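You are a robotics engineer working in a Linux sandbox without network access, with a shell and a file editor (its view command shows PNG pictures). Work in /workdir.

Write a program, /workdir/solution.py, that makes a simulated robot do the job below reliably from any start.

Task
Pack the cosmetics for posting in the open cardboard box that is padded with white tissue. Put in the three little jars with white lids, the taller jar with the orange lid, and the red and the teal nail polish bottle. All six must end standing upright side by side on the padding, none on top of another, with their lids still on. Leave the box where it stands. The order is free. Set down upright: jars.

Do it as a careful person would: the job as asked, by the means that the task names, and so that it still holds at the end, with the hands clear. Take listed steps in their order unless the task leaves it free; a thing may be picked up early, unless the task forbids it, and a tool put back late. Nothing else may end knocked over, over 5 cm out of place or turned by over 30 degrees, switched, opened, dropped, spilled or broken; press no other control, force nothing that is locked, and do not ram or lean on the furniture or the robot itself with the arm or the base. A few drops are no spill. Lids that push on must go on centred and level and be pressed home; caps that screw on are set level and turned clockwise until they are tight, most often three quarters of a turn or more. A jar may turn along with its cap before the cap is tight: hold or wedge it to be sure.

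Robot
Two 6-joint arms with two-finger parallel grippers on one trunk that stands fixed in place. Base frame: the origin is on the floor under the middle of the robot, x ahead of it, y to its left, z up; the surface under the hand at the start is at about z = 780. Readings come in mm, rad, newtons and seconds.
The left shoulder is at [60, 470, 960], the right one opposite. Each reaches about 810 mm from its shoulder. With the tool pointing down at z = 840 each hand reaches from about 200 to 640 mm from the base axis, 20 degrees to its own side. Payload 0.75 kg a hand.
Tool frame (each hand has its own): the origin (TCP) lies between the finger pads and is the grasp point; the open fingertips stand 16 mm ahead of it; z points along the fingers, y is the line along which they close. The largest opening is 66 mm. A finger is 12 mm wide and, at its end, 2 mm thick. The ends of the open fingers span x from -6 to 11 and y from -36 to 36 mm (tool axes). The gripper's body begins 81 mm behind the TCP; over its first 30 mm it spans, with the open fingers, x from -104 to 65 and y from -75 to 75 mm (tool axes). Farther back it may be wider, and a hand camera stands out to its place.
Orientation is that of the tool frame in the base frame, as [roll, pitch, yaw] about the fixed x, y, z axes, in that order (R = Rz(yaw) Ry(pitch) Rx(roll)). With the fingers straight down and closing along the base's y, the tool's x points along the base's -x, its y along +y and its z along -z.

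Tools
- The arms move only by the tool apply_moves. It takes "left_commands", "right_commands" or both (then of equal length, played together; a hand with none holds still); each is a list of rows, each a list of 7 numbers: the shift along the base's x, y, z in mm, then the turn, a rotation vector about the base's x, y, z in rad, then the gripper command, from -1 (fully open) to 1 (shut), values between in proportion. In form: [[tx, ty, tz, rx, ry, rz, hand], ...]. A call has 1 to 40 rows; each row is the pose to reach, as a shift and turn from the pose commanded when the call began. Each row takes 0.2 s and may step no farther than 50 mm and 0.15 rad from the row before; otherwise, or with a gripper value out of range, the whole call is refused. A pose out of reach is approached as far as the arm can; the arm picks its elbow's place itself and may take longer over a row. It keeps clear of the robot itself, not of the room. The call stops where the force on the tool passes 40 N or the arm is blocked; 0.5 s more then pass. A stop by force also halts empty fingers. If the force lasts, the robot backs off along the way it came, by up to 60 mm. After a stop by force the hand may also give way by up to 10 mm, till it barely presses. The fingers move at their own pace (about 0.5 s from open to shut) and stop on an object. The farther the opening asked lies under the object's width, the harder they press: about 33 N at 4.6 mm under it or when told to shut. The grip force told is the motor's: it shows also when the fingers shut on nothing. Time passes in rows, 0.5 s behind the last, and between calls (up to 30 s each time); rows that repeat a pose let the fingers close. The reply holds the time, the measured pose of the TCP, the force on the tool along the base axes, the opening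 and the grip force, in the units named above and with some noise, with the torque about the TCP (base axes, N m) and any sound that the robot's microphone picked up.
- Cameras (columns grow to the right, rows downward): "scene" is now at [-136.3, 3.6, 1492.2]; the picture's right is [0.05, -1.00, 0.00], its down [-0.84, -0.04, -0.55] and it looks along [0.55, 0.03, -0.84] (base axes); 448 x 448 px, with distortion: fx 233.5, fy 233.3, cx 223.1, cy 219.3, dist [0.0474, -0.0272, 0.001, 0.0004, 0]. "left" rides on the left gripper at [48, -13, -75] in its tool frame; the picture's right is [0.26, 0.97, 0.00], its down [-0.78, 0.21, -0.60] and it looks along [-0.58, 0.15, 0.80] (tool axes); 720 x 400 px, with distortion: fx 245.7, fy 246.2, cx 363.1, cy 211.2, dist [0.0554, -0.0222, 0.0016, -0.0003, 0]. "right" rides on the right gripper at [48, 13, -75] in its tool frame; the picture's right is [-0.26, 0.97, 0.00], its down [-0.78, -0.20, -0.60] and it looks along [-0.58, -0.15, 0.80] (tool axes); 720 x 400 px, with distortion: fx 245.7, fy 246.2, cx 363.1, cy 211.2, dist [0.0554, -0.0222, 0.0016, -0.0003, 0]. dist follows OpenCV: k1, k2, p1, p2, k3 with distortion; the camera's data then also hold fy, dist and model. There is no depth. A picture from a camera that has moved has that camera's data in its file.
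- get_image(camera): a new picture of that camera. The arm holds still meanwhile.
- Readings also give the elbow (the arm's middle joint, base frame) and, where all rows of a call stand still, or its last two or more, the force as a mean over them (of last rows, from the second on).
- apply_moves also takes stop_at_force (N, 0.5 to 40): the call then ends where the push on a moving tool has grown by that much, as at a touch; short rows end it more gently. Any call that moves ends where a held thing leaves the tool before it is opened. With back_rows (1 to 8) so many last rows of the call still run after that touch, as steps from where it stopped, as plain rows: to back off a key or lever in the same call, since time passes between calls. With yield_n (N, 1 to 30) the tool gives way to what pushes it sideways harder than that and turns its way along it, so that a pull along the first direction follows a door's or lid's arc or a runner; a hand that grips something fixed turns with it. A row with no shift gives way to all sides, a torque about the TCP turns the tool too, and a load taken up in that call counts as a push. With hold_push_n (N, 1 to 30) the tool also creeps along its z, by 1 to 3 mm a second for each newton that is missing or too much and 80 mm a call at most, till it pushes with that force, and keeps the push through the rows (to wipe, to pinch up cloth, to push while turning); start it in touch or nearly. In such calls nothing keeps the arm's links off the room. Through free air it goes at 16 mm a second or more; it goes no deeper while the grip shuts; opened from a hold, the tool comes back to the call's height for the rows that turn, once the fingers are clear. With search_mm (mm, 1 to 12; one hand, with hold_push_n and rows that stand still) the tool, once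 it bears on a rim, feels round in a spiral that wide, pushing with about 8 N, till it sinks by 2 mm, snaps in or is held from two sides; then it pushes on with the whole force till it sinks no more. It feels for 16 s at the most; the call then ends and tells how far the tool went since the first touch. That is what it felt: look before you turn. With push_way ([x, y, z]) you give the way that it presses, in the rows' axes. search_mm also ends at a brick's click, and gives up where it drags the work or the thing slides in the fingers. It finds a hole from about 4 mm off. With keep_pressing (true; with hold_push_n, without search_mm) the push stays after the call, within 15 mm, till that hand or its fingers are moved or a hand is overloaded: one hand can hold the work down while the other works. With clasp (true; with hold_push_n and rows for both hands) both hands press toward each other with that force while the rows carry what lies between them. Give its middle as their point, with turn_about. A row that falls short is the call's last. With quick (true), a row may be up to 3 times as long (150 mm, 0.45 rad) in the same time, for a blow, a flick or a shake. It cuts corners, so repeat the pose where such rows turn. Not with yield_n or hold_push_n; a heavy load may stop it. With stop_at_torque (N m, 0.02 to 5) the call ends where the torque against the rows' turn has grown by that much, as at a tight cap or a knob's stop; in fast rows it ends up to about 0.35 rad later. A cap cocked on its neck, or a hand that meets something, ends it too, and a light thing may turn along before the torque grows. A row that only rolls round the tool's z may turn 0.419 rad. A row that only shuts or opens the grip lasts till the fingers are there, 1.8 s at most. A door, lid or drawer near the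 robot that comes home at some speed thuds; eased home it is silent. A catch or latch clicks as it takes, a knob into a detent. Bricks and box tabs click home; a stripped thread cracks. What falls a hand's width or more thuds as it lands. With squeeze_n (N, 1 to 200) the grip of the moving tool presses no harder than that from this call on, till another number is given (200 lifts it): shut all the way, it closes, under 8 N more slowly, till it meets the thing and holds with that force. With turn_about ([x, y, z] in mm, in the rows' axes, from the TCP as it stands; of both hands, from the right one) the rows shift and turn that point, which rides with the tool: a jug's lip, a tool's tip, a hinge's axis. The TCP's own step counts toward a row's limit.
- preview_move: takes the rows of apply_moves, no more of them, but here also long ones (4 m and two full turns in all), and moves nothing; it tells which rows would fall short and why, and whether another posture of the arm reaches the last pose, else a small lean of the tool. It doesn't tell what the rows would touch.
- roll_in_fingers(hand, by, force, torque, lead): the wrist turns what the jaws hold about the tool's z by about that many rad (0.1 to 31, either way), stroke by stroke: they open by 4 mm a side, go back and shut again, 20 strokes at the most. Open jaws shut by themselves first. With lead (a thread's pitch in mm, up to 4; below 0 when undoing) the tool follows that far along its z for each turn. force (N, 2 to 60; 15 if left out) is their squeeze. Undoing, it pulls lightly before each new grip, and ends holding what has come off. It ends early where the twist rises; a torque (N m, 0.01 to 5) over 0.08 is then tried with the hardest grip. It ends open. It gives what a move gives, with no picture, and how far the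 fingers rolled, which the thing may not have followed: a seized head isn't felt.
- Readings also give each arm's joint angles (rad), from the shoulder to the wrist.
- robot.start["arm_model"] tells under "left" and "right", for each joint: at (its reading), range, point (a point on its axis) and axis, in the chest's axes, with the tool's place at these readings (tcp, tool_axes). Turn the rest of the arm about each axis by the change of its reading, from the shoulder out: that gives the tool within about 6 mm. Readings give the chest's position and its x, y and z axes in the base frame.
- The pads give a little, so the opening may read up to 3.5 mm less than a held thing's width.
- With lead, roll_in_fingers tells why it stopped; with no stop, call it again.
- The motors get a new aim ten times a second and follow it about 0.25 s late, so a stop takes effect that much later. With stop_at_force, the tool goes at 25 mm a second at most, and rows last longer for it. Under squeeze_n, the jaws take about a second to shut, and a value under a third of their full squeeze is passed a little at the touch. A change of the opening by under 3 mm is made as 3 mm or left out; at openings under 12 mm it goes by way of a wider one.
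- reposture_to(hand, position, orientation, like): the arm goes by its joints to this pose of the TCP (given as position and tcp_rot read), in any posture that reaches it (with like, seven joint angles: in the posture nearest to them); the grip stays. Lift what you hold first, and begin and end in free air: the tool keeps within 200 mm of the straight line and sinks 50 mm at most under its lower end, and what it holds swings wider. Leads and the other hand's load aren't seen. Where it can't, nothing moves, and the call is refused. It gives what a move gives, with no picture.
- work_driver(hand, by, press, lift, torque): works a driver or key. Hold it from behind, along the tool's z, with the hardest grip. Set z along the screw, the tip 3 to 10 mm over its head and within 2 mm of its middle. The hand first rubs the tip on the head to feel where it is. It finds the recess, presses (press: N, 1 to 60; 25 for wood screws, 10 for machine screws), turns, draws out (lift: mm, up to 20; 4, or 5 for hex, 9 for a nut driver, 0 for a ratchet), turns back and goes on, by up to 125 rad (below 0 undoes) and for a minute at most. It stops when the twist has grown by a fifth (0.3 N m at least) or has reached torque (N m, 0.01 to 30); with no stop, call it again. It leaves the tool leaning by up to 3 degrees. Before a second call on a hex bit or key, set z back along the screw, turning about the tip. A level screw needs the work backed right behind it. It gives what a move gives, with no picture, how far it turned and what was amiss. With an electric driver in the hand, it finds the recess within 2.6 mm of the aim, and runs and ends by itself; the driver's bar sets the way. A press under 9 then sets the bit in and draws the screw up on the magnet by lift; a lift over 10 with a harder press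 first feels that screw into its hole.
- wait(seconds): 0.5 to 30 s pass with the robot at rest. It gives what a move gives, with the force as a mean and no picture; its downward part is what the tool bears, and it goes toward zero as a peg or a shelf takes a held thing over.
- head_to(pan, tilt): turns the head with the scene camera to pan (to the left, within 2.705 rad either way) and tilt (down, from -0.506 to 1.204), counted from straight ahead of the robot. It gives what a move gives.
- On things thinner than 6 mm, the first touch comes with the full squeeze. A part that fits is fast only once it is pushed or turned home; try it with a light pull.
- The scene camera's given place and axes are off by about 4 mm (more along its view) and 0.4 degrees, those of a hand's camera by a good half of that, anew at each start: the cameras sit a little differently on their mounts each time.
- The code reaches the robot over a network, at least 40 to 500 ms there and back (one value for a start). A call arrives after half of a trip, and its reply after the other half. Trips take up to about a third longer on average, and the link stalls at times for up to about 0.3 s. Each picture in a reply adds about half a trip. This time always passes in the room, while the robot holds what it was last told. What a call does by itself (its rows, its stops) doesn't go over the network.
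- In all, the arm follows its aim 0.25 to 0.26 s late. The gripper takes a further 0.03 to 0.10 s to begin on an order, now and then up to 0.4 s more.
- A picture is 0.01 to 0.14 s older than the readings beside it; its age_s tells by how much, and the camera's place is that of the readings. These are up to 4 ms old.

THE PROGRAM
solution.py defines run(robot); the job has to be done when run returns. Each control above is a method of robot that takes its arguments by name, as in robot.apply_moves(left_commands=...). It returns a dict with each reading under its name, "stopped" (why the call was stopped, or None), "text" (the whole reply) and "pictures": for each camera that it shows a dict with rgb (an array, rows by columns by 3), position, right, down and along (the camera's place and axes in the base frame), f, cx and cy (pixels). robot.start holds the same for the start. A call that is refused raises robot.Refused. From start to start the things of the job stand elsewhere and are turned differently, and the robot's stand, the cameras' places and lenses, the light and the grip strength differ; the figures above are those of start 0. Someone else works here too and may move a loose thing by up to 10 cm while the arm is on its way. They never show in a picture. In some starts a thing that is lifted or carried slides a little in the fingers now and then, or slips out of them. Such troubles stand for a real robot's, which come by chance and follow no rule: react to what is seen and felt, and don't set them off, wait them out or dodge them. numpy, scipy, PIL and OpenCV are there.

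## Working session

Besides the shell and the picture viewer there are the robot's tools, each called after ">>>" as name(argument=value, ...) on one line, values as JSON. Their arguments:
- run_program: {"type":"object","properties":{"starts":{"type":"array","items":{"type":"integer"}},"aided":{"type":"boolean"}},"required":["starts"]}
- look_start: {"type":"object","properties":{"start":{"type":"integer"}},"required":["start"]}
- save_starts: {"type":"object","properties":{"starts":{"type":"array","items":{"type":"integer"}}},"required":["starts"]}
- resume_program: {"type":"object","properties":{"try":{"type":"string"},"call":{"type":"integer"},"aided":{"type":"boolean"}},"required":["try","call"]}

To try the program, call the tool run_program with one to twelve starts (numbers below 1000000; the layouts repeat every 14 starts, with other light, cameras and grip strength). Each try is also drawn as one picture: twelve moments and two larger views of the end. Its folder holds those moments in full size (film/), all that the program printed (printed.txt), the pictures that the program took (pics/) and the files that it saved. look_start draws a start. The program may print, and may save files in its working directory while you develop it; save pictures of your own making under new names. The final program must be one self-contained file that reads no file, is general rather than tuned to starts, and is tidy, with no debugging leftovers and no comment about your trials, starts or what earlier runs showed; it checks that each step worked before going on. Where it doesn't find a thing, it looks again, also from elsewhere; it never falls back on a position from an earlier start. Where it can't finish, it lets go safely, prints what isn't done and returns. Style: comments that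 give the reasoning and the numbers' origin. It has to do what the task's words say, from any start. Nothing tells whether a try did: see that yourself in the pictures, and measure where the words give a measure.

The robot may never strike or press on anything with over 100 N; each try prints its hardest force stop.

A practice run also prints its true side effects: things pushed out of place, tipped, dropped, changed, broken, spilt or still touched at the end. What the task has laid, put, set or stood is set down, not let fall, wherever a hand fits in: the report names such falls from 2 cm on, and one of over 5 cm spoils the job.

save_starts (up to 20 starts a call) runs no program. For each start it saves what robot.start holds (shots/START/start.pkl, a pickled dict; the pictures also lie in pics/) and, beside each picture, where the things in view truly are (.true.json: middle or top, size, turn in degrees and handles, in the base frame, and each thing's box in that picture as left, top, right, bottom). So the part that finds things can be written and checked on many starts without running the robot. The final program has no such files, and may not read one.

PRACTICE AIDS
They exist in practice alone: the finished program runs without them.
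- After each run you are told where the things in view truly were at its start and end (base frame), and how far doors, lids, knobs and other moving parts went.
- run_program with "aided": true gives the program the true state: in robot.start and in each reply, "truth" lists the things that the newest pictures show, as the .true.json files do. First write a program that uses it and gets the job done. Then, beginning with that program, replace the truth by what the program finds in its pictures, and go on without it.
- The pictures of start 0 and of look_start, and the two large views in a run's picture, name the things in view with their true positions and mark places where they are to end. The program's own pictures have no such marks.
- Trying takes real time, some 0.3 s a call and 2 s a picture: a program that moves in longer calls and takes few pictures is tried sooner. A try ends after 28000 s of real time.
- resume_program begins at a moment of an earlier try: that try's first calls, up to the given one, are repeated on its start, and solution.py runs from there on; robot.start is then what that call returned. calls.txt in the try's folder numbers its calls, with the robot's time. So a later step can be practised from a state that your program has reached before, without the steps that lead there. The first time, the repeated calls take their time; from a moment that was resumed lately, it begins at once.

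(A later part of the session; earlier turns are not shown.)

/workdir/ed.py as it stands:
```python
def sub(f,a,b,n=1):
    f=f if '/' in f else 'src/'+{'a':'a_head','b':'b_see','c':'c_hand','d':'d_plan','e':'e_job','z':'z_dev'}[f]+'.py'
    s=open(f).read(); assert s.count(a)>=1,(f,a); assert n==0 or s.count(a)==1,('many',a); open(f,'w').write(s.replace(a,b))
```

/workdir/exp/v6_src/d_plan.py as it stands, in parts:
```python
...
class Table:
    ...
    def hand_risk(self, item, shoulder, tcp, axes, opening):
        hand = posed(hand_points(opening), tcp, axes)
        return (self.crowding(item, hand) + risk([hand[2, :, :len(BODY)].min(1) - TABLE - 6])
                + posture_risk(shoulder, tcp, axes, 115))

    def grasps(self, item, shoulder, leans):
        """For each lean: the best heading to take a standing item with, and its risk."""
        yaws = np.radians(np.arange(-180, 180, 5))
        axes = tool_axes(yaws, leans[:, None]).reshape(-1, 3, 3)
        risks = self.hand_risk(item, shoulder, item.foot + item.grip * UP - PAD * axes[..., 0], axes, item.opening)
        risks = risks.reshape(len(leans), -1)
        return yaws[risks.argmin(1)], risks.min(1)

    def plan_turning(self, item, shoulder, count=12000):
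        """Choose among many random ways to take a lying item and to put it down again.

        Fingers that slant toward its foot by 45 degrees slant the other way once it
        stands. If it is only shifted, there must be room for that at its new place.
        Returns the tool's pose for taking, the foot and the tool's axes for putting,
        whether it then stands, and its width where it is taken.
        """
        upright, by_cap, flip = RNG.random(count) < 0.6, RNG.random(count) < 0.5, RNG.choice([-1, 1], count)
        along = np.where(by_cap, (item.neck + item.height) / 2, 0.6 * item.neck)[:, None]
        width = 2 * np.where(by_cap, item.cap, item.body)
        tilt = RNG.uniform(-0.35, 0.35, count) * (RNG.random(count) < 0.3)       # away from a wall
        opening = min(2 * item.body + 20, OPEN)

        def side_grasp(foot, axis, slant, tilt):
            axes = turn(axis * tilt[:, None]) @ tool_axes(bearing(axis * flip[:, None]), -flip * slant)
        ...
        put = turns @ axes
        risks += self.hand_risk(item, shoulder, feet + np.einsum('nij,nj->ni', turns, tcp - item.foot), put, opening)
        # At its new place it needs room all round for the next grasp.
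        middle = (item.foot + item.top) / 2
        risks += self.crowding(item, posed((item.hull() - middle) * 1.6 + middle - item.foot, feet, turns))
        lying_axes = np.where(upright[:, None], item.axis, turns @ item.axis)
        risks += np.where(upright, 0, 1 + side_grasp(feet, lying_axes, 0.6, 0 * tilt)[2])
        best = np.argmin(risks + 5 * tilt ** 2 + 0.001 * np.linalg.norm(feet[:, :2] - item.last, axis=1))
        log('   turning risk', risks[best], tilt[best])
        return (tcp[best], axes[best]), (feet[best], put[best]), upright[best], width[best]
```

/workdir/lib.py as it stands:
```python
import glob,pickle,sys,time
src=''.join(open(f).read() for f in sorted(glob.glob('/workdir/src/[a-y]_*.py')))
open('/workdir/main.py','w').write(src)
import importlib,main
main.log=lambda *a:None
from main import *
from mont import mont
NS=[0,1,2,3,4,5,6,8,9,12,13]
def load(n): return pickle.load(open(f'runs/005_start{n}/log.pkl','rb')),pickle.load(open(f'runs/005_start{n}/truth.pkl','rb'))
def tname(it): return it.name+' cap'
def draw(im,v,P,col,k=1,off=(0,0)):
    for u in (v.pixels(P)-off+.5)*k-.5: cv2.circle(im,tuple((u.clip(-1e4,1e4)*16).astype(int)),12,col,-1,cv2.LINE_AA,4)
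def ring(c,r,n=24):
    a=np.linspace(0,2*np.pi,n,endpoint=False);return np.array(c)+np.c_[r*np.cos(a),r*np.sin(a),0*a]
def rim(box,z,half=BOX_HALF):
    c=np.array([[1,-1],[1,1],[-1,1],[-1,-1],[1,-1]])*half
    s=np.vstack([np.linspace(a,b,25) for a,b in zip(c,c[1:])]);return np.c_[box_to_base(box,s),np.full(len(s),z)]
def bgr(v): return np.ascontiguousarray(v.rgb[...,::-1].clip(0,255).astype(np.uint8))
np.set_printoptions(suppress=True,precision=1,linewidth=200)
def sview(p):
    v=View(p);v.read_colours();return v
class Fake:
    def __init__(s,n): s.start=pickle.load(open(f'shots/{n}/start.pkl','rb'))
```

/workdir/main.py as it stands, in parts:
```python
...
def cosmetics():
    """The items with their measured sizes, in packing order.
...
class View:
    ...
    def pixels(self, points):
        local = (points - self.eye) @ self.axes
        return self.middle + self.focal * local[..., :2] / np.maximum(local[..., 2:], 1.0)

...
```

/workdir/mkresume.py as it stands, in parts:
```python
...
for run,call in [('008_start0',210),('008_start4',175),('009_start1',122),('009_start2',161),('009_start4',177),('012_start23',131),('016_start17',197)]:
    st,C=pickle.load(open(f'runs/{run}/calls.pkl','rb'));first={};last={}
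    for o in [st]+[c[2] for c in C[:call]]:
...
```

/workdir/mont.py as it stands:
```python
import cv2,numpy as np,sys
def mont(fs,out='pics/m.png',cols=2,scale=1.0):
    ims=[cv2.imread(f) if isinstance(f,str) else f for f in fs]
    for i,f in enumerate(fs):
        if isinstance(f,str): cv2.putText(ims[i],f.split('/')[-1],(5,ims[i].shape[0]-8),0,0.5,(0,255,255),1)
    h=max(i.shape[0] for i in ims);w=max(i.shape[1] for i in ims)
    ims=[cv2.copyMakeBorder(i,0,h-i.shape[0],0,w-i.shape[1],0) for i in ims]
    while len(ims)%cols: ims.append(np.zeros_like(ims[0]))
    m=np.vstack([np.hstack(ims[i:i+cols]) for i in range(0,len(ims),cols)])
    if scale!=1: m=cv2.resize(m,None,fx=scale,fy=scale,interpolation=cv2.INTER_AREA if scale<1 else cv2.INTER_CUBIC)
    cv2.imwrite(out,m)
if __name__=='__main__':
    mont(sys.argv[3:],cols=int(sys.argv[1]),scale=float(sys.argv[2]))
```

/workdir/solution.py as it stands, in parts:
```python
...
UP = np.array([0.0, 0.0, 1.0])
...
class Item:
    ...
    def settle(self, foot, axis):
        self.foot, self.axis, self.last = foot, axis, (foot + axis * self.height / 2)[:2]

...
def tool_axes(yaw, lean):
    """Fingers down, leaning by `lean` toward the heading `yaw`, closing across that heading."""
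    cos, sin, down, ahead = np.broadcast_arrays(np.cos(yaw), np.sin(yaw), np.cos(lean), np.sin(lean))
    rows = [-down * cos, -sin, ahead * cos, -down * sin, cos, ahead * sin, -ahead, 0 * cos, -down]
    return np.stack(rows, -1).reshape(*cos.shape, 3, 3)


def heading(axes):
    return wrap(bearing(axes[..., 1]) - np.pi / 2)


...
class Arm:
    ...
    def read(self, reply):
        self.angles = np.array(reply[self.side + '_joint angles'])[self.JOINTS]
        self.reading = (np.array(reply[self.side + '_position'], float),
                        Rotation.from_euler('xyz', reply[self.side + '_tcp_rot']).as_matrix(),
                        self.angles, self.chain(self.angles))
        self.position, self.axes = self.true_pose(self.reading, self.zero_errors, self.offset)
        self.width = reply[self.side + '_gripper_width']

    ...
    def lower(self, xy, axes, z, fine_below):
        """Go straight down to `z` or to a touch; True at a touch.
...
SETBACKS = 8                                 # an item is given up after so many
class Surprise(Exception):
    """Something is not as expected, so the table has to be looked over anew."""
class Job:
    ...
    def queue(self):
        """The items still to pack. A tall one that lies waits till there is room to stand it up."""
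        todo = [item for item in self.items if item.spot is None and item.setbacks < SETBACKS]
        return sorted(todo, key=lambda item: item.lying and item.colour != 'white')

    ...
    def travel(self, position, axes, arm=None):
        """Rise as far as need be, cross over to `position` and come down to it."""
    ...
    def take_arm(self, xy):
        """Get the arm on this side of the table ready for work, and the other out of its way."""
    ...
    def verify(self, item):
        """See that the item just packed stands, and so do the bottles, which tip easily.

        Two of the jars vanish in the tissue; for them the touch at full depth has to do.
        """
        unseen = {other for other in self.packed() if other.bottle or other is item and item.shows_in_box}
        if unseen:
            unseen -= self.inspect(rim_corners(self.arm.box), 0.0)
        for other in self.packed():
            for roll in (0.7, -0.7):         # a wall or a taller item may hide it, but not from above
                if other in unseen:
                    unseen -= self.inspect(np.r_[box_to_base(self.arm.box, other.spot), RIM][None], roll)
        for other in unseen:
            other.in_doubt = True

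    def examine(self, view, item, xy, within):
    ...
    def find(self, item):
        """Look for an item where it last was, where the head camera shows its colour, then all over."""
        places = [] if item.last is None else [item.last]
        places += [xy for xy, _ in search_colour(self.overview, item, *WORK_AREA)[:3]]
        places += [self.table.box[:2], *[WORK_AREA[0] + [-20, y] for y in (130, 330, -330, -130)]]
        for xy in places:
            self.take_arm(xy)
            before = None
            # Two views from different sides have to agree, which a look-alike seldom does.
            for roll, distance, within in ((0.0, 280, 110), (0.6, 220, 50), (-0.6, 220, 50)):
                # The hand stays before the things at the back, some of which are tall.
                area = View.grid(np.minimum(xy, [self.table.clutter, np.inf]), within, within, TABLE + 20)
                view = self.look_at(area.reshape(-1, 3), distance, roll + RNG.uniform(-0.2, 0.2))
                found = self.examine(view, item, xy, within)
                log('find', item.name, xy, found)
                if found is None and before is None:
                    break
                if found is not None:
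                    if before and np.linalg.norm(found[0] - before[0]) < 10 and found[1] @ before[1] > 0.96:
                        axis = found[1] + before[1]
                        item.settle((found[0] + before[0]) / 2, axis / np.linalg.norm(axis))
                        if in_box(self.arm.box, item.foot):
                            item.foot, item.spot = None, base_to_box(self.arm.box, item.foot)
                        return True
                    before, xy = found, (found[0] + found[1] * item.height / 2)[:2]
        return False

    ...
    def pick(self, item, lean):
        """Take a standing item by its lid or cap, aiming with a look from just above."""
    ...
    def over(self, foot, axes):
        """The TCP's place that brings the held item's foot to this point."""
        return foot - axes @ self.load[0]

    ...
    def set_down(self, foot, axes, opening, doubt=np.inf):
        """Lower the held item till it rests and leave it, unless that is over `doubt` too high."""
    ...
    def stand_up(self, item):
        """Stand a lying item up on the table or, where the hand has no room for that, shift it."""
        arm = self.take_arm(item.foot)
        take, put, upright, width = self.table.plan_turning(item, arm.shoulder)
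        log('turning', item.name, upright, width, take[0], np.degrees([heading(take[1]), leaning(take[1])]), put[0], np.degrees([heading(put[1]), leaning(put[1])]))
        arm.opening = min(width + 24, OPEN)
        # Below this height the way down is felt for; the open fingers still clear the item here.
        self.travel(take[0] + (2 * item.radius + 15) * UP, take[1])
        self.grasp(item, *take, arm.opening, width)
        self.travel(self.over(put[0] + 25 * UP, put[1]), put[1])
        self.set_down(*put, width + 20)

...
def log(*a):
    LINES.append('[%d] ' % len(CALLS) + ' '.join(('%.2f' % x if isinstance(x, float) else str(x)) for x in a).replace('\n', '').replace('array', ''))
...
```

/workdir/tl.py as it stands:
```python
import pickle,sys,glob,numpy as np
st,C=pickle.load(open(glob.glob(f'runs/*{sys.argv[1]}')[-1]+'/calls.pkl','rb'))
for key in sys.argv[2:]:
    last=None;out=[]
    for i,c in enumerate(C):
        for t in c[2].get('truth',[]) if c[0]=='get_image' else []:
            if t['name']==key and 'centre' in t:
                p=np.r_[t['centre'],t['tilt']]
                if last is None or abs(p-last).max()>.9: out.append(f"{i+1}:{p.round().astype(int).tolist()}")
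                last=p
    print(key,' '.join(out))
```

```bash
cd /workdir && for r in 024_start4; do echo == $r; grep -v "   sight\|lying fits" runs/$r/log.txt | cut -c1-230; done; for r in 023_start1 025_start23; do echo == $r; grep "turning\|touch\|pos err\|STOP\|SURP" runs/$r/log.txt | cut -c1-200; done; python3 tl.py 024_start4 'teal nail polish bottle' 'teal nail polish cap' 'tissue box'
```

```text
== 024_start4
[5] survey [274.8  88.1   1.5] [('lip balm', None), ('brow wax', None), ('eye cream', None), ('red nail polish', None), ('teal nail polish', None), ('night cream', ([ 295.1, -193.9,  780. ]))]
[11] calib right [ 0.6 -0.2 -0.4 -0.9 -1.3  2.8] [-10.8  -1.5   0.1] [ 0.7 -1.1 -1.8]
[13]    box [-3.4  0.5 -5.4 -0.6 -2.5 -0.4] 0.95
[15]    box [ 0.5 -2.3  0.9 -0.2 -0.8 -0.2] 1.00
[15] calib box right [-3.2 -0.6]
[17] find teal nail polish [ 265.4 -118.3] [([ 279.1, -109.8,  795.5]), ([ 1. , -0.1, -0. ])]
[19] find teal nail polish [ 315.  -112.4] [([ 275.7, -109.8,  795.5]), ([ 1. , -0.1, -0. ])]
[19]    plan risk 0.55
[19] night cream [-66.5  21.7 -91.3   0.8]
[22]    top [ 0.8 -0.2 -0.8]
[29]    pos err [-0.1 -0.1 -0.6]
[30]    width 45.70
[32]    in hand [ 1.8 -2.2  0.3] 0.94 width 45.70 [0.91, 0.94, 0.06, 0.03]
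[34]    in hand [-0.5 -3.4  0.9] 0.76 width 45.70 [0.76, 0.76, 0.06, 0.12]
[34]    box [-2.6 -1.5  4.2  1.6 -0.5 -0.8] 1.00
[46]    touch True [1.9 0.3 3. ]
[46]    before [250.8  19.9 857.4]
[48]    opened [-0.6  0.5] 857.41 64.00
[49]    up [-0.7 -0.7]
[50]    up [0.2 0.2]
[51]    up [1.3 0.9]
[53]    box [-0.5 -1.6  0.6  1.3 -1.3 -0.6] 0.97
[53]    packed eye cream [49.4 23.9] [49.7 22.7]
[53]    packed red nail polish [-29.6 -21.9] [-29.6 -24. ]
[53]    packed night cream [-65.9  19.5] [-68.8  18.3]
[55] find teal nail polish [ 313.3 -112.3] [([ 276.7, -109.1,  795.5]), ([ 1. , -0.1, -0. ])]
[57] find teal nail polish [ 312.5 -112.3] [([ 274.8, -110.9,  795.5]), ([ 1., -0.,  0.])]
[57]    turning risk 0.26 0.00
[57] turning teal nail polish True 31.00 [ 301.3 -111.4  797.7] [ -3.1 -36.2] [ 290.8 -104.1  780. ] [136.1  53.8]
[70]    pos err [-1.   0.7  2.4]
[72]    width 30.20
[73] STOPPED stopped in row 8 (right hand): the held thing left the tool; the commanded pose is now the measured one
[73] SURPRISE the right arm was stopped on its way
[73]    before [ 299.7 -111.6  848. ]
[74]    opened [0. 0.] 848.02 42.20
[75]    up [-0.6 -0.9]
[76]    up [1.4 0.5]
[77]    up [1.4 0.2]
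[81] survey [274.5  79.4   1.5] [('lip balm', None), ('brow wax', None), ('eye cream', None), ('red nail polish', None), ('teal nail polish', None), ('night cream', None)]
[83]    box [-7.   7.9 -3.6  0.8 -2.   0.1] 0.94
[85]    box [ 3.2 -3.   1.   0.1 -0.8  0.1] 1.00
[85] calib box right [-5.4  6.4]
[87] find teal nail polish [ 275.  -110.2] [([ 275.7, -103.5,  795.5]), ([ 1. , -0.1,  0. ])]
[89] find teal nail polish [ 311.5 -107.7] [([ 273.4, -106.6,  795.5]), ([ 1. , -0.1,  0. ])]
[89]    turning risk 0.25 -0.00
[89] turning teal nail polish True 31.00 [ 300.  -107.3  797.4] [ -4.9 -38.2] [ 297.8 -121.   780. ] [136.8  51.8]
[102]    pos err [-0.1  0.6  2. ]
[104]    width 30.60
[116]    touch True [0.2 1.3 4.3]
[116]    before [ 300.8 -122.5  809.7]
[118]    opened [0. 0.] 809.73 51.00
[119]    up [-0.2  0. ]
[120]    up [1.2 0.4]
[121]    up [3.4 2.3]
[124] find teal nail polish [ 298.1 -119.9] (([ 305.6, -116. ,  780. ]), ([0., 0., 1.]))
[126] find teal nail polish [ 305.6 -116. ] (([ 303.9, -118.1,  780. ]), ([0., 0., 1.]))
[126]    plan risk 0.49
[126] teal nail polish [-78.2 -29.7 -92.2   1.9]
[129]    top [-0.1 -1.7 -1. ]
[135]    pos err [-0.2  0.1 -0.5]
[137]    width 16.90
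[139]    in hand [ 2.1 -1.7 -2. ] 0.91 width 16.90 [0.91, 0.91, 0.06, 0.17]
[141]    in hand [ 0.8 -3.7 -2.9] 0.74 width 16.90 [0.74, 0.74, 0.29, 0.26]
[141]    box [-1.4 -2.4  3.   0.1 -0.8 -0.6] 1.00
[154]    touch True [0.2 0.3 4.8]
[154]    before [298.5   5.  847.3]
[156]    opened [-0.4  0.4] 847.73 33.00
[157]    up [-1.5 -2.4]
[158]    up [0.8 0.5]
[159]    up [2.5 1.7]
[161]    box [ 1.8 -2.6  1.  -0.8 -1.2 -0. ] 1.00
[161]    packed eye cream [49.7 22.7] [51.  23.7]
[161]    packed red nail polish [-29.6 -24. ] None
[161]    packed teal nail polish [-77.7 -29.9] [-82.2 -30. ]
[161]    packed night cream [-68.8  18.3] [-67.7  18. ]
[163]    box [-0.5  4.1  0.9 -1.1 -0.7  0.1] 0.97
[163]    packed eye cream [51.  23.7] [47.8 21.8]
[163]    packed red nail polish [-29.6 -24. ] None
[163]    packed teal nail polish [-82.2 -30. ] None
[163]    packed night cream [-67.7  18. ] None
[165]    box [-1.2  1.4  5.5 -2.   1.5  1. ] 1.00
[165]    packed eye cream [47.8 21.8] None
[165]    packed red nail polish [-29.6 -24. ] [-30.2 -24.1]
[165]    packed teal nail polish [-82.2 -30. ] [-82.3 -29.7]
[165]    packed night cream [-67.7  18. ] None
[166] END real 255 s, clock [546.4]
== 023_start1
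[28]    pos err [-0.2  0.3  1. ]
[45]    touch True [2.4 2.5 1. ]
[62]    pos err [-0.4 -0.3 -0.5]
[79]    touch True [0.3 0.5 0.6]
[92]    turning risk 1.12 -0.00
[92] turning red nail polish False 31.00 [ 394.9 -190.2  799.2] [137.3  -7. ] [ 385.6 -207.9  795.5] [-33.2  -7. ]
[100]    pos err [ 0.8 -1.   0.7]
[112]    touch True [ 0.8 -0.1 -0.9]
[121]    turning risk 0.21 -0.06
[121] turning red nail polish True 18.00 [ 337.8 -176.7  800. ] [151.3 -30.3] [ 363.9 -217.5  780. ] [-43.4  59.7]
[130]    pos err [ 0.1  0.9 -1.2]
[143]    touch True [ 1.8  1.3 -0.4]
[162]    pos err [-0.3  0.5  0.8]
[180]    touch True [ 0.3  0.5 -1. ]
== 025_start23
[28]    pos err [-0.1  0.1 -0.7]
[44]    touch True [1.1 0.5 1.3]
[60]    pos err [ 0.1 -0.  -0. ]
[78]    touch True [0.8 1.5 1.5]
[89]    turning risk 0.62 0.08
[89] turning red nail polish True 31.00 [ 428.7 -273.6  802.5] [124.6  48.6] [ 321.4 -307.8  780. ] [ 61.8 -41.4]
[99]    pos err [ 0.1  0.2 -0.2]
[113]    touch True [ 0.6 -0.1 -1.7]
[132]    pos err [-0.2  0.2 -0.6]
[150]    touch True [1.6 0.4 1.8]
teal nail polish bottle 1:[310, -122, 796, 89] 81:[309, -118, 796, 89] 124:[308, -128, 809, 0] 139:[312, -127, 925, 1] 141:[306, 0, 922, 4] 161:[304, -8, 812, 0]
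teal nail polish cap 1:[337, -123, 796, 89] 81:[336, -120, 796, 89] 124:[308, -128, 836, 0] 139:[313, -126, 952, 1] 141:[305, 2, 949, 4] 161:[304, -8, 839, 0]
tissue box 1:[275, 82, 816, 0] 53:[275, 79, 816, 0] 161:[276, 75, 816, 0]
```

```bash
cd /workdir && python3 - <<'EOF'
from ed import sub
sub('e', """        touch = arm.lower(target[:2], axes, target[2] - 15, target[2] + 9)
        log('   touch', touch, arm.position - target)
""", """        # The surface is felt for from 9 mm before to 15 mm beyond where it is due.
        arm.lower(target[:2], axes, target[2] - 15, target[2] + 9)
        log('   touch', True, arm.position - target)
""")
EOF
cat > final.sh <<'EOF'
cat src/[a-e]_*.py | grep -v '^\s*log(' > solution.py && python3 -m py_compile solution.py && wc -l solution.py
EOF
sh final.sh; awk 'length>120{print FILENAME": "FNR": "length}' solution.py; grep -n "log\b\|truth\|open(\|pickle" solution.py; python3 -m pyflakes solution.py 2>&1 | head; python3 - <<'EOF'
import ast,re,collections
s=open('/workdir/solution.py').read();t=ast.parse(s)
names=collections.Counter(n.id for n in ast.walk(t) if isinstance(n,ast.Name) and isinstance(n.ctx,ast.Load))
attrs=collections.Counter(n.attr for n in ast.walk(t) if isinstance(n,ast.Attribute) and isinstance(n.ctx,ast.Load))
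for n in ast.walk(t):
    if isinstance(n,(ast.FunctionDef,ast.ClassDef)) and not names[n.name] and not attrs[n.name]: print('unused def',n.name)
    if isinstance(n,ast.Attribute) and isinstance(n.ctx,ast.Store) and not attrs[n.attr]: print('unused attr',n.attr)
    if isinstance(n,ast.FunctionDef):
        L={m.id for m in ast.walk(n) if isinstance(m,ast.Name) and isinstance(m.ctx,ast.Load)}
        for m in ast.walk(n):
            if isinstance(m,ast.Name) and isinstance(m.ctx,ast.Store) and m.id not in L and m.id!='_': print('unused local',n.name,m.id)
        for a in n.args.args:
            if a.arg not in L and a.arg!='self': print('unused arg',n.name,a.arg)
for n in t.body:
    if isinstance(n,ast.Assign):
        for m in ast.walk(n.targets[0]):
            if isinstance(m,ast.Name) and not names[m.id]: print('unused const',m.id)
EOF
grep -n -i "start\b\|trial\|run\b\|tried\|try\b" solution.py | head -30
```

```text
1355 solution.py
144:        """Rate colours as log ratios to the wooden top, which cancels light and colour cast."""
145:        log = np.log(self.rgb + 8)
147:        seen = self.sample(log, grid)[self.sample(self.free, grid) > 0.99]
149:        wood = seen[(seen.mean(1) > np.log(70)) & (seen[:, 0] - seen[:, 2] > 0.08)]
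150:        wood = np.median(wood if len(wood) > 20 else log.reshape(-1, 3), axis=0)
151:        red, green, blue = (log - wood).transpose(2, 0, 1)
python3.13: No module named pyflakes
unused def __init__
unused def __init__
unused def __init__
unused def __init__
unused def __init__
unused local stand_up upright
240:        start = (pose - guess) / sigma
243:        shift = tries[np.argmax(support(tries, width).max(2).sum(1) - ((start + tries) ** 2).sum(1))]
248:            shift = np.linalg.solve(gain.T * trust @ gain + np.eye(size), gain.T @ (trust * target) - start)
355:    along, start = axes @ rays.T + 1e-6, (eyes * axes).sum(1, keepdims=True)
356:    a, b = 1 - along ** 2, eyes @ rays.T - start * along
357:    root = np.sqrt((b ** 2 - a * ((eyes ** 2).sum(1, keepdims=True) - start ** 2 - radius ** 2)).clip(0))
358:    ends = (low - start) / along, (high - start) / along
427:    # Many guesses are tried, since the print on the walls has rim-like edges too.
521:        self.model = robot.start['arm_model'][side]
529:        self.read(robot.start)
531:        picture = robot.start['pictures'][side]
793:def release_opening(step, entry, packed):
796:    risks = [packing_risk(step[None, None], [entry], packed, release) + 2 * risk([release / 2]) for release in releases]
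797:    return 2 * entry[0].cap + releases[np.argmin(risks)]
824:        trial = plans.copy()
830:        trial[each, one] += nudges[each, one]
831:        trial[kind > 0.8] += nudges[kind > 0.8] / 4
833:        trial[anew, one[anew]] = fresh()[anew, one[anew]]
834:        trial[swap, one[swap], :2] = plans[swap, other[swap], :2]
835:        trial[swap, other[swap], :2] = plans[swap, one[swap], :2]
836:        trial_risks = rate(trial)
837:        better = trial_risks < risks
838:        plans[better], risks[better] = trial[better], trial_risks[better]
870:        for (start, first), (end, last) in zip(way, way[1:]):
871:            x, y, z = posed(points, (start + parts * (end - start)) * [1, 1, 0],
1318:    def run(self):
1322:            try:
1340:        try:
1354:def run(robot):
1355:    Job(robot).run()
```

```bash
cd /workdir && python3 - <<'EOF'
from ed import sub
s=open('src/d_plan.py').read()
s=s.replace('trial_risks','new_risks').replace('trial','varied')
open('src/d_plan.py','w').write(s)
sub('d', """        Returns the tool's pose for taking, the foot and the tool's axes for putting,
        whether it then stands, and its width where it is taken.
""", """        Returns the tool's pose for taking, the foot and the tool's axes for putting,
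        and its width where it is taken.
""")
sub('d', "(feet[best], put[best]), upright[best], width[best]", "(feet[best], put[best]), width[best]")
sub('d', "risks[best], tilt[best])", "risks[best], tilt[best], upright[best])")
sub('e', "take, put, upright, width = ", "take, put, width = ")
sub('e', "log('turning', item.name, upright, width,", "log('turning', item.name, width,")
# items in doubt are looked for
sub('e', """        \"\"\"The items still to pack. A tall one that lies waits till there is room to stand it up.\"\"\"
        todo = [item for item in self.items if item.spot is None and item.setbacks < SETBACKS]
""", """        \"\"\"The items still to see to. A tall one that lies waits till there is room to stand it up.\"\"\"
        todo = [item for item in self.items if (item.spot is None or item.in_doubt) and item.setbacks < SETBACKS]
""")
sub('e', """        for other in unseen:
            other.in_doubt = True
""", """        # One in doubt is looked for like a missing one, but its spot is kept free meanwhile.
        for other in unseen:
            other.in_doubt = True
        if unseen:
            raise Surprise('not all that was packed is seen standing')
""")
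sub('e', """                        item.settle((found[0] + before[0]) / 2, axis / np.linalg.norm(axis))
""", """                        item.settle((found[0] + before[0]) / 2, axis / np.linalg.norm(axis))
                        item.spot, item.in_doubt = None, False
""")
EOF
cat > exp/zz_lay.py <<'EOF'


# Development only: lay one white jar on its side first, to practise standing it up.
_pack = Job.pack
_L = {}
def pack(self, item):
    k = int(abs(self.robot.start['left_position'][0]) * 1000) % 3
    if item is not self.items[k] or _L: return _pack(self, item)
    _L[0] = 1; arm = self.take_arm(item.foot)
    yaw = self.table.grasps(item, arm.shoulder, np.array([-0.65]))[0][0]
    self.pick(item, -0.65); foot = self.home[0]
    yaws = np.radians(np.arange(-180, 180, 5)); A = tool_axes(yaws, 0.92 + 0 * yaws)
    tcp = np.tile(foot + item.cap * UP, (len(yaws), 1))
    axes = A[self.table.hand_risk(item, arm.shoulder, tcp, A, 60).argmin()]
    axis = (self.load[1] - self.load[0]) @ axes.T / item.height
    f = foot + item.cap * UP - axis * item.height / 2
    log('LAY', item.name, np.degrees([yaw, heading(axes)]), axis)
    self.travel(self.over(f + 25 * UP, axes), axes); self.set_down(f, axes, 2 * item.cap + 20)
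    raise Surprise('laid')
Job.pack = pack
EOF
python3 - <<'EOF'
import pickle
for n in range(14,30): print(n,int(abs(pickle.load(open(f'/workdir/shots/{n}/start.pkl','rb'))['left_position'][0])*1000)%3,end='; ')
EOF
sh build.sh; cat exp/zz_lay.py >> solution.py
```

```text
14 1; 15 2; 16 1; 17 1; 18 2; 19 2; 20 1; 21 2; 22 0; 23 0; 24 1; 25 2; 26 2; 27 1; 28 0; 29 0; 1406 solution.py
```

>>> run_program(starts=[22,16,19], aided=true)

```text
start 22: the program ran to its end; ended at 499 s after 295 calls; force stops 0; side effects: none; picture: runs/026_start22/film.png
truly, at the start (base frame, mm): eye cream jar middle [400.0, 140.0, 798.0], turned -90.0 degrees; tissue box top [338.0, -26.0, 783.0], turned 95.0 degrees; brow wax jar middle [310.0, 140.0, 793.0], turned -90.0 degrees; lip balm jar middle [350.0, 210.0, 791.0], turned -90.0 degrees; red nail polish bottle middle [400.0, -220.0, 809.0], turned -90.0 degrees; teal nail polish bottle middle [310.0, -220.0, 809.0], turned -90.0 degrees; night cream jar middle [350.0, -300.0, 822.0], turned -90.0 degrees; eye cream cap middle [400.0, 140.0, 813.0], turned -90.0 degrees; brow wax cap middle [310.0, 140.0, 803.0], turned -90.0 degrees; teal nail polish cap middle [310.0, -220.0, 836.0], turned -90.0 degrees; lip balm cap middle [350.0, 210.0, 799.0], turned -90.0 degrees; night cream cap middle [350.0, -300.0, 862.0], turned -90.0 degrees; tissue box middle [338.0, -26.0, 816.0], turned 95.0 degrees; red nail polish cap middle [400.0, -220.0, 836.0], turned -90.0 degrees; hair roller middle [537.0, 195.0, 805.0], turned -90.0 degrees; sponge middle [575.0, 40.0, 796.0]
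truly, at the end (base frame, mm): tissue box top [338.0, -26.0, 783.0], turned 95.0 degrees; red nail polish bottle middle [316.0, 53.0, 812.0], turned -12.0 degrees; teal nail polish bottle middle [365.0, -104.0, 812.0], turned -73.0 degrees; night cream jar middle [324.0, -78.0, 825.0], turned -116.0 degrees; teal nail polish cap middle [365.0, -104.0, 839.0], turned -73.0 degrees; night cream cap middle [324.0, -78.0, 865.0], turned -116.0 degrees; brush soap middle [538.0, -400.0, 790.0], turned -90.0 degrees; hair roller middle [545.0, 295.0, 805.0], turned -90.0 degrees; red nail polish cap middle [316.0, 53.0, 839.0], turned -12.0 degrees; straightener jaw middle [616.0, 385.0, 828.0], turned to 10.0 degrees (shut 10.0, open 0.0); hair roller middle [537.0, 195.0, 805.0], turned -90.0 degrees; gel pot middle [560.0, -215.0, 793.0], turned -90.0 degrees; hair roller middle [600.0, 245.0, 805.0], turned -90.0 degrees; eye cream cap middle [361.0, -39.0, 816.0], turned 1.0 degrees; towel drawer middle [436.0, 402.0, 663.0], slid to 0.0 (shut 0.0, open 328.0); nail kit drawer middle [436.0, -283.0, 663.0], slid to 0.0 (shut 0.0, open 328.0)
truly, parts that move: straightener jaw turns from 10 (shut) to 0 (open) degrees: 10 at the start, 10 to 10 on the way, 10 at the end; towel drawer slides from 0 (shut) to 328 (open) mm: 0 at the start, 0 to 0 on the way, 0 at the end; nail kit drawer slides from 0 (shut) to 328 (open) mm: 0 at the start, 0 to 0 on the way, 0 at the end
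Looking again: laid

start 16: the program ran to its end; ended at 434 s after 275 calls; force stops 0; side effects: brow wax tipped; picture: runs/026_start16/film.png
truly, at the start (base frame, mm): eye cream jar middle [400.0, 240.0, 798.0], turned -90.0 degrees; tissue box top [372.0, 128.0, 783.0], turned -175.0 degrees; lip balm jar middle [350.0, 310.0, 791.0], turned -90.0 degrees; red nail polish bottle middle [400.0, -120.0, 809.0], turned -90.0 degrees; teal nail polish bottle middle [310.0, -120.0, 809.0], turned -90.0 degrees; night cream jar middle [350.0, -200.0, 822.0], turned -90.0 degrees; teal nail polish cap middle [310.0, -120.0, 836.0], turned -90.0 degrees; red nail polish cap middle [400.0, -120.0, 836.0], turned -90.0 degrees; night cream cap middle [350.0, -200.0, 862.0], turned -90.0 degrees; tissue box middle [372.0, 128.0, 816.0], turned -175.0 degrees; nail tip stand middle [560.0, -35.0, 797.0], turned -90.0 degrees; nail tip stand middle [560.0, 45.0, 797.0], turned -90.0 degrees; gel pot middle [560.0, -115.0, 793.0], turned -90.0 degrees; eye cream cap middle [400.0, 240.0, 813.0], turned -90.0 degrees; brow wax cap middle [310.0, 240.0, 803.0], turned -90.0 degrees; lip balm cap middle [350.0, 310.0, 799.0], turned -90.0 degrees
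truly, at the end (base frame, mm): tissue box top [380.0, 128.0, 783.0], turned -175.0 degrees; brow wax jar middle [312.0, 239.0, 800.0], turned 152.0 degrees; red nail polish bottle middle [355.0, 104.0, 812.0], turned 25.0 degrees; night cream jar middle [325.0, 145.0, 825.0], turned 10.0 degrees; brow wax cap middle [316.0, 249.0, 800.0], turned 152.0 degrees; night cream cap middle [325.0, 145.0, 865.0], turned 10.0 degrees; hair roller middle [545.0, 395.0, 805.0], turned -90.0 degrees; hair roller middle [537.0, 295.0, 805.0], turned -90.0 degrees; red nail polish cap middle [355.0, 104.0, 839.0], turned 25.0 degrees; teal nail polish cap middle [306.0, 99.0, 839.0], turned -10.0 degrees; tissue box middle [380.0, 128.0, 816.0], turned -175.0 degrees; brush soap middle [538.0, -300.0, 790.0], turned -90.0 degrees; eye cream cap middle [409.0, 104.0, 816.0], turned -96.0 degrees; hair roller middle [600.0, 345.0, 805.0], turned -90.0 degrees; straightener jaw middle [616.0, 485.0, 828.0], turned to 10.0 degrees (shut 10.0, open 0.0); hair roller middle [588.0, 235.0, 805.0], turned -90.0 degrees
truly, parts that move: towel drawer slides from 0 (shut) to 328 (open) mm: 0 at the start, 0 to 0 on the way, 0 at the end; roller heater key slides from 0 (shut) to 2 (open) mm: -0 at the start, -0 to -0 on the way, -0 at the end; nail kit drawer slides from 0 (shut) to 328 (open) mm: 0 at the start, 0 to 0 on the way, 0 at the end; straightener jaw turns from 10 (shut) to 0 (open) degrees: 10 at the start, 10 to 10 on the way, 10 at the end
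Looking again: laid
Looking again: the brow wax is not to be found
Looking again: the brow wax is not to be found
Not done: the brow wax is not in the box.

start 19: the program ran to its end; ended at 541 s after 288 calls; force stops 0; side effects: eye cream tipped; picture: runs/026_start19/film.png
truly, at the start (base frame, mm): eye cream jar middle [350.0, 190.0, 798.0], turned -90.0 degrees; tissue box top [298.0, 19.0, 783.0], turned -117.0 degrees; brow wax jar middle [260.0, 190.0, 793.0], turned -90.0 degrees; lip balm jar middle [300.0, 260.0, 791.0], turned -90.0 degrees; red nail polish bottle middle [350.0, -170.0, 809.0], turned -90.0 degrees; teal nail polish bottle middle [260.0, -170.0, 809.0], turned -90.0 degrees; night cream jar middle [300.0, -250.0, 822.0], turned -90.0 degrees; red nail polish cap middle [350.0, -170.0, 836.0], turned -90.0 degrees; teal nail polish cap middle [260.0, -170.0, 836.0], turned -90.0 degrees; night cream cap middle [300.0, -250.0, 862.0], turned -90.0 degrees; tissue box middle [298.0, 19.0, 816.0], turned -117.0 degrees; nail tip stand middle [510.0, -85.0, 797.0], turned -90.0 degrees; gel pot middle [510.0, -165.0, 793.0], turned -90.0 degrees; nail tip stand middle [510.0, -5.0, 797.0], turned -90.0 degrees; brow wax cap middle [260.0, 190.0, 803.0], turned -90.0 degrees; eye cream cap middle [350.0, 190.0, 813.0], turned -90.0 degrees
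truly, at the end (base frame, mm): eye cream jar middle [352.0, 190.0, 802.0], turned 146.0 degrees; tissue box top [298.0, 19.0, 783.0], turned -117.0 degrees; red nail polish bottle middle [319.0, 95.0, 812.0], turned 6.0 degrees; teal nail polish bottle middle [289.0, 35.0, 812.0], turned 157.0 degrees; night cream jar middle [268.0, -43.0, 825.0], turned -72.0 degrees; eye cream cap middle [360.0, 203.0, 802.0], turned 146.0 degrees; hair roller middle [495.0, 345.0, 805.0], turned -90.0 degrees; hair roller middle [487.0, 245.0, 805.0], turned -90.0 degrees; brush soap middle [488.0, -350.0, 790.0], turned -90.0 degrees; red nail polish cap middle [319.0, 95.0, 839.0], turned 6.0 degrees; straightener jaw middle [566.0, 435.0, 828.0], turned to 10.0 degrees (shut 10.0, open 0.0); hair roller middle [550.0, 295.0, 805.0], turned -90.0 degrees; rinsing bowl middle [585.0, -465.0, 825.0], turned -90.0 degrees; hair roller middle [538.0, 185.0, 805.0], turned -90.0 degrees; teal nail polish cap middle [289.0, 35.0, 839.0], turned 157.0 degrees; night cream cap middle [268.0, -43.0, 865.0], turned -72.0 degrees
truly, parts that move: straightener jaw turns from 10 (shut) to 0 (open) degrees: 10 at the start, 10 to 10 on the way, 10 at the end; nail kit drawer slides from 0 (shut) to 328 (open) mm: 0 at the start, 0 to 0 on the way, 0 at the end
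Looking again: laid
Looking again: the eye cream is not where it stood
Looking again: the eye cream is not where it stood
Looking again: the eye cream is not where it stood
Looking again: the eye cream is not where it stood
Looking again: the eye cream is not where it stood
Looking again: the eye cream is not where it stood
Looking again: the eye cream is not where it stood
Not done: the eye cream is not in the box.
```

```bash
cd /workdir && for r in 026_start22 026_start16; do echo == $r; grep "LAY\|turning\|find\|lying fits\|SURP\|STOP" runs/$r/log.txt | cut -c1-250 | head -24; done; python3 acc.py 026; python3 tl.py 026_start16 'tissue box'; python3 tl.py 026_start22 'lip balm jar' 'lip balm cap'; grep "LAY\|SURP" runs/026_start19/log.txt | head -4
```

```text
== 026_start22
[25] LAY lip balm [  40. -125.] [0.6 0.8 0. ]
[43] SURPRISE laid
[50]    lying fits [(([362.5, 190.1, 798.5]), ([0.6, 0.8, 0. ]), 0.6054314374923706)]
[50] find lip balm [359.5 209.7] [([362.5, 190.1, 798.5]), ([0.6, 0.8, 0. ])]
[52]    lying fits [(([360.4, 193.6, 798.5]), ([0.6, 0.8, 0. ]), 0.8204546570777893)]
[52] find lip balm [370.9 200.1] [([360.4, 193.6, 798.5]), ([0.6, 0.8, 0. ])]
[52]    turning risk 0.34 0.01 True
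[52] turning lip balm 38.00 [372.6 205.6 800.2] [-129.    51.2] [352.8 216.2 780. ] [ 44.6 -38.8]
[84]    lying fits [(([372.1, 199.3, 798.5]), ([-0.8,  0.6,  0. ]), 0.08059898018836975)]
[84] find lip balm [354.5 213.8] (([353.7, 212. , 780. ]), ([0., 0., 1.]))
[86]    lying fits [(([375.6, 215.5, 798.5]), ([-1. , -0.1,  0. ]), 0.04790186882019043)]
[86] find lip balm [353.7 212. ] (([353.6, 213.1, 780. ]), ([0., 0., 1.]))
== 026_start16
[60] LAY brow wax [  75. -110.] [0.3 0.9 0. ]
[77] SURPRISE laid
[84]    lying fits [(([305.2, 221.1, 799.5]), ([0.4, 0.9, 0. ]), 0.2374338060617447)]
[84] find brow wax [304.2 235.4] None
[86]    lying fits [(([303. , 220.7, 799.5]), ([0.5, 0.9, 0. ]), 0.21932369470596313)]
[86] find brow wax [325. 254.] None
[88]    lying fits [(([302.1, 225.2, 799.5]), ([0.4, 0.9, 0. ]), 0.2584161162376404)]
[88] find brow wax [403. 242.] None
[90]    lying fits [(([304.8, 221.8, 799.5]), ([0.4, 0.9, 0. ]), 0.3000011146068573)]
[90] find brow wax [315. 164.] None
[92]    lying fits []
[92] find brow wax [372.4 125.8] None
[94]    lying fits []
[94] find brow wax [325. 130.] None
[96]    lying fits [(([298.1, 218.4, 799.5]), ([0.7, 0.7, 0. ]), 0.3336251974105835)]
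[96] find brow wax [325. 330.] None
[109]    lying fits []
[109] find brow wax [ 325. -330.] None
[111]    lying fits []
[111] find brow wax [ 325. -130.] None
[111] SURPRISE the brow wax is not to be found
[117]    lying fits [(([304.1, 220.9, 799.5]), ([0.4, 0.9, 0. ]), 0.24391111731529236)]
[117] find brow wax [304.2 235.4] None
[119]    lying fits [(([297. , 222.9, 799.5]), ([0.6, 0.8, 0. ]), 0.2473331242799759)]
026_start16 lip[6 -2] eye[-1 -5] red[-0 2] tea[0 4] nig[2 -0] | BOX8
026_start19 lip[-1 -4] bro[-4 -2] red[0 -1] tea[-0 -5] nig[3 -2] 
tissue box 4:[372, 128, 816, 0] 52:[380, 128, 816, 0]
lip balm jar 4:[350, 210, 791, 0] 48:[358, 202, 799, 90] 84:[347, 212, 791, 0] 98:[347, 209, 887, 0] 100:[355, 28, 880, 3] 119:[355, 23, 794, 0]
lip balm cap 4:[350, 210, 799, 0] 48:[362, 209, 799, 90] 84:[347, 212, 799, 0] 98:[347, 209, 895, 0] 100:[355, 28, 888, 3] 119:[355, 23, 802, 0]
[82] LAY eye cream [  55. -120.] [0.5 0.9 0. ]
[99] SURPRISE laid
[107] SURPRISE the eye cream is not where it stood
[118] SURPRISE the eye cream is not where it stoodTraceback (most recent call last):
  File "/workdir/acc.py", line 24, in <module>
    T=track(cur[0]+' cap',int(m[1])-1);b=(track('tissue box',int(m[1])-1) or B)[0];ib=None
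            ~~~^^^
TypeError: 'NoneType' object is not subscriptable
```

```bash
cd /workdir && cat > t22.py <<'EOF'
from lib import *
items={i.name:i for i in cosmetics()};ims=[]
for run,idx,name in [('026_start22',(50,52),'lip balm'),('026_start16',(84,86,88,90,96),'brow wax'),('026_start19',(107,),'eye cream')]:
    st,C=pickle.load(open(f'runs/{run}/calls.pkl','rb'))
    for i in idx:
        o=C[i-1][2];v=sview(o['pictures']['left']);c=[t['centre'] for t in o['truth'] if t['name'].startswith(name)][0]
        u=v.pixels(np.array(c,float)).astype(int);x=np.clip(u[0]-50,0,620);y=np.clip(u[1]-50,0,300)
        col=[bgr(v)]+[np.repeat((v.colour[k]*255).astype(np.uint8)[...,None],3,2) for k in ('white','pale','other')]
        ims.append(np.vstack([cv2.resize(a[y:y+100,x:x+100],None,fx=1.7,fy=1.7) for a in col]))
mont(ims,cols=8)
EOF
python3 t22.py; sed -n '/^\[2[0-9]\] lip balm \[/,/^\[52\]/p' runs/026_start16/log.txt | cut -c1-160; grep -n "calib" runs/026_start16/log.txt
```

```text
12:[10] calib left [-0.1 -0.1 -0.4 -2.6  1.5 -1.9] [-8.7 -7.7  0.1] [2.3 2.  0. ]
15:[14] calib box left [-2.3 -4.5]
99:[103] calib right [-0.  -0.2 -0.2 -0.4 -0.5  2.6] [-5.3  0.5  0.1] [-1.9 -0.5 -1.4]
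102:[107] calib box right [8.1 4.6]
```

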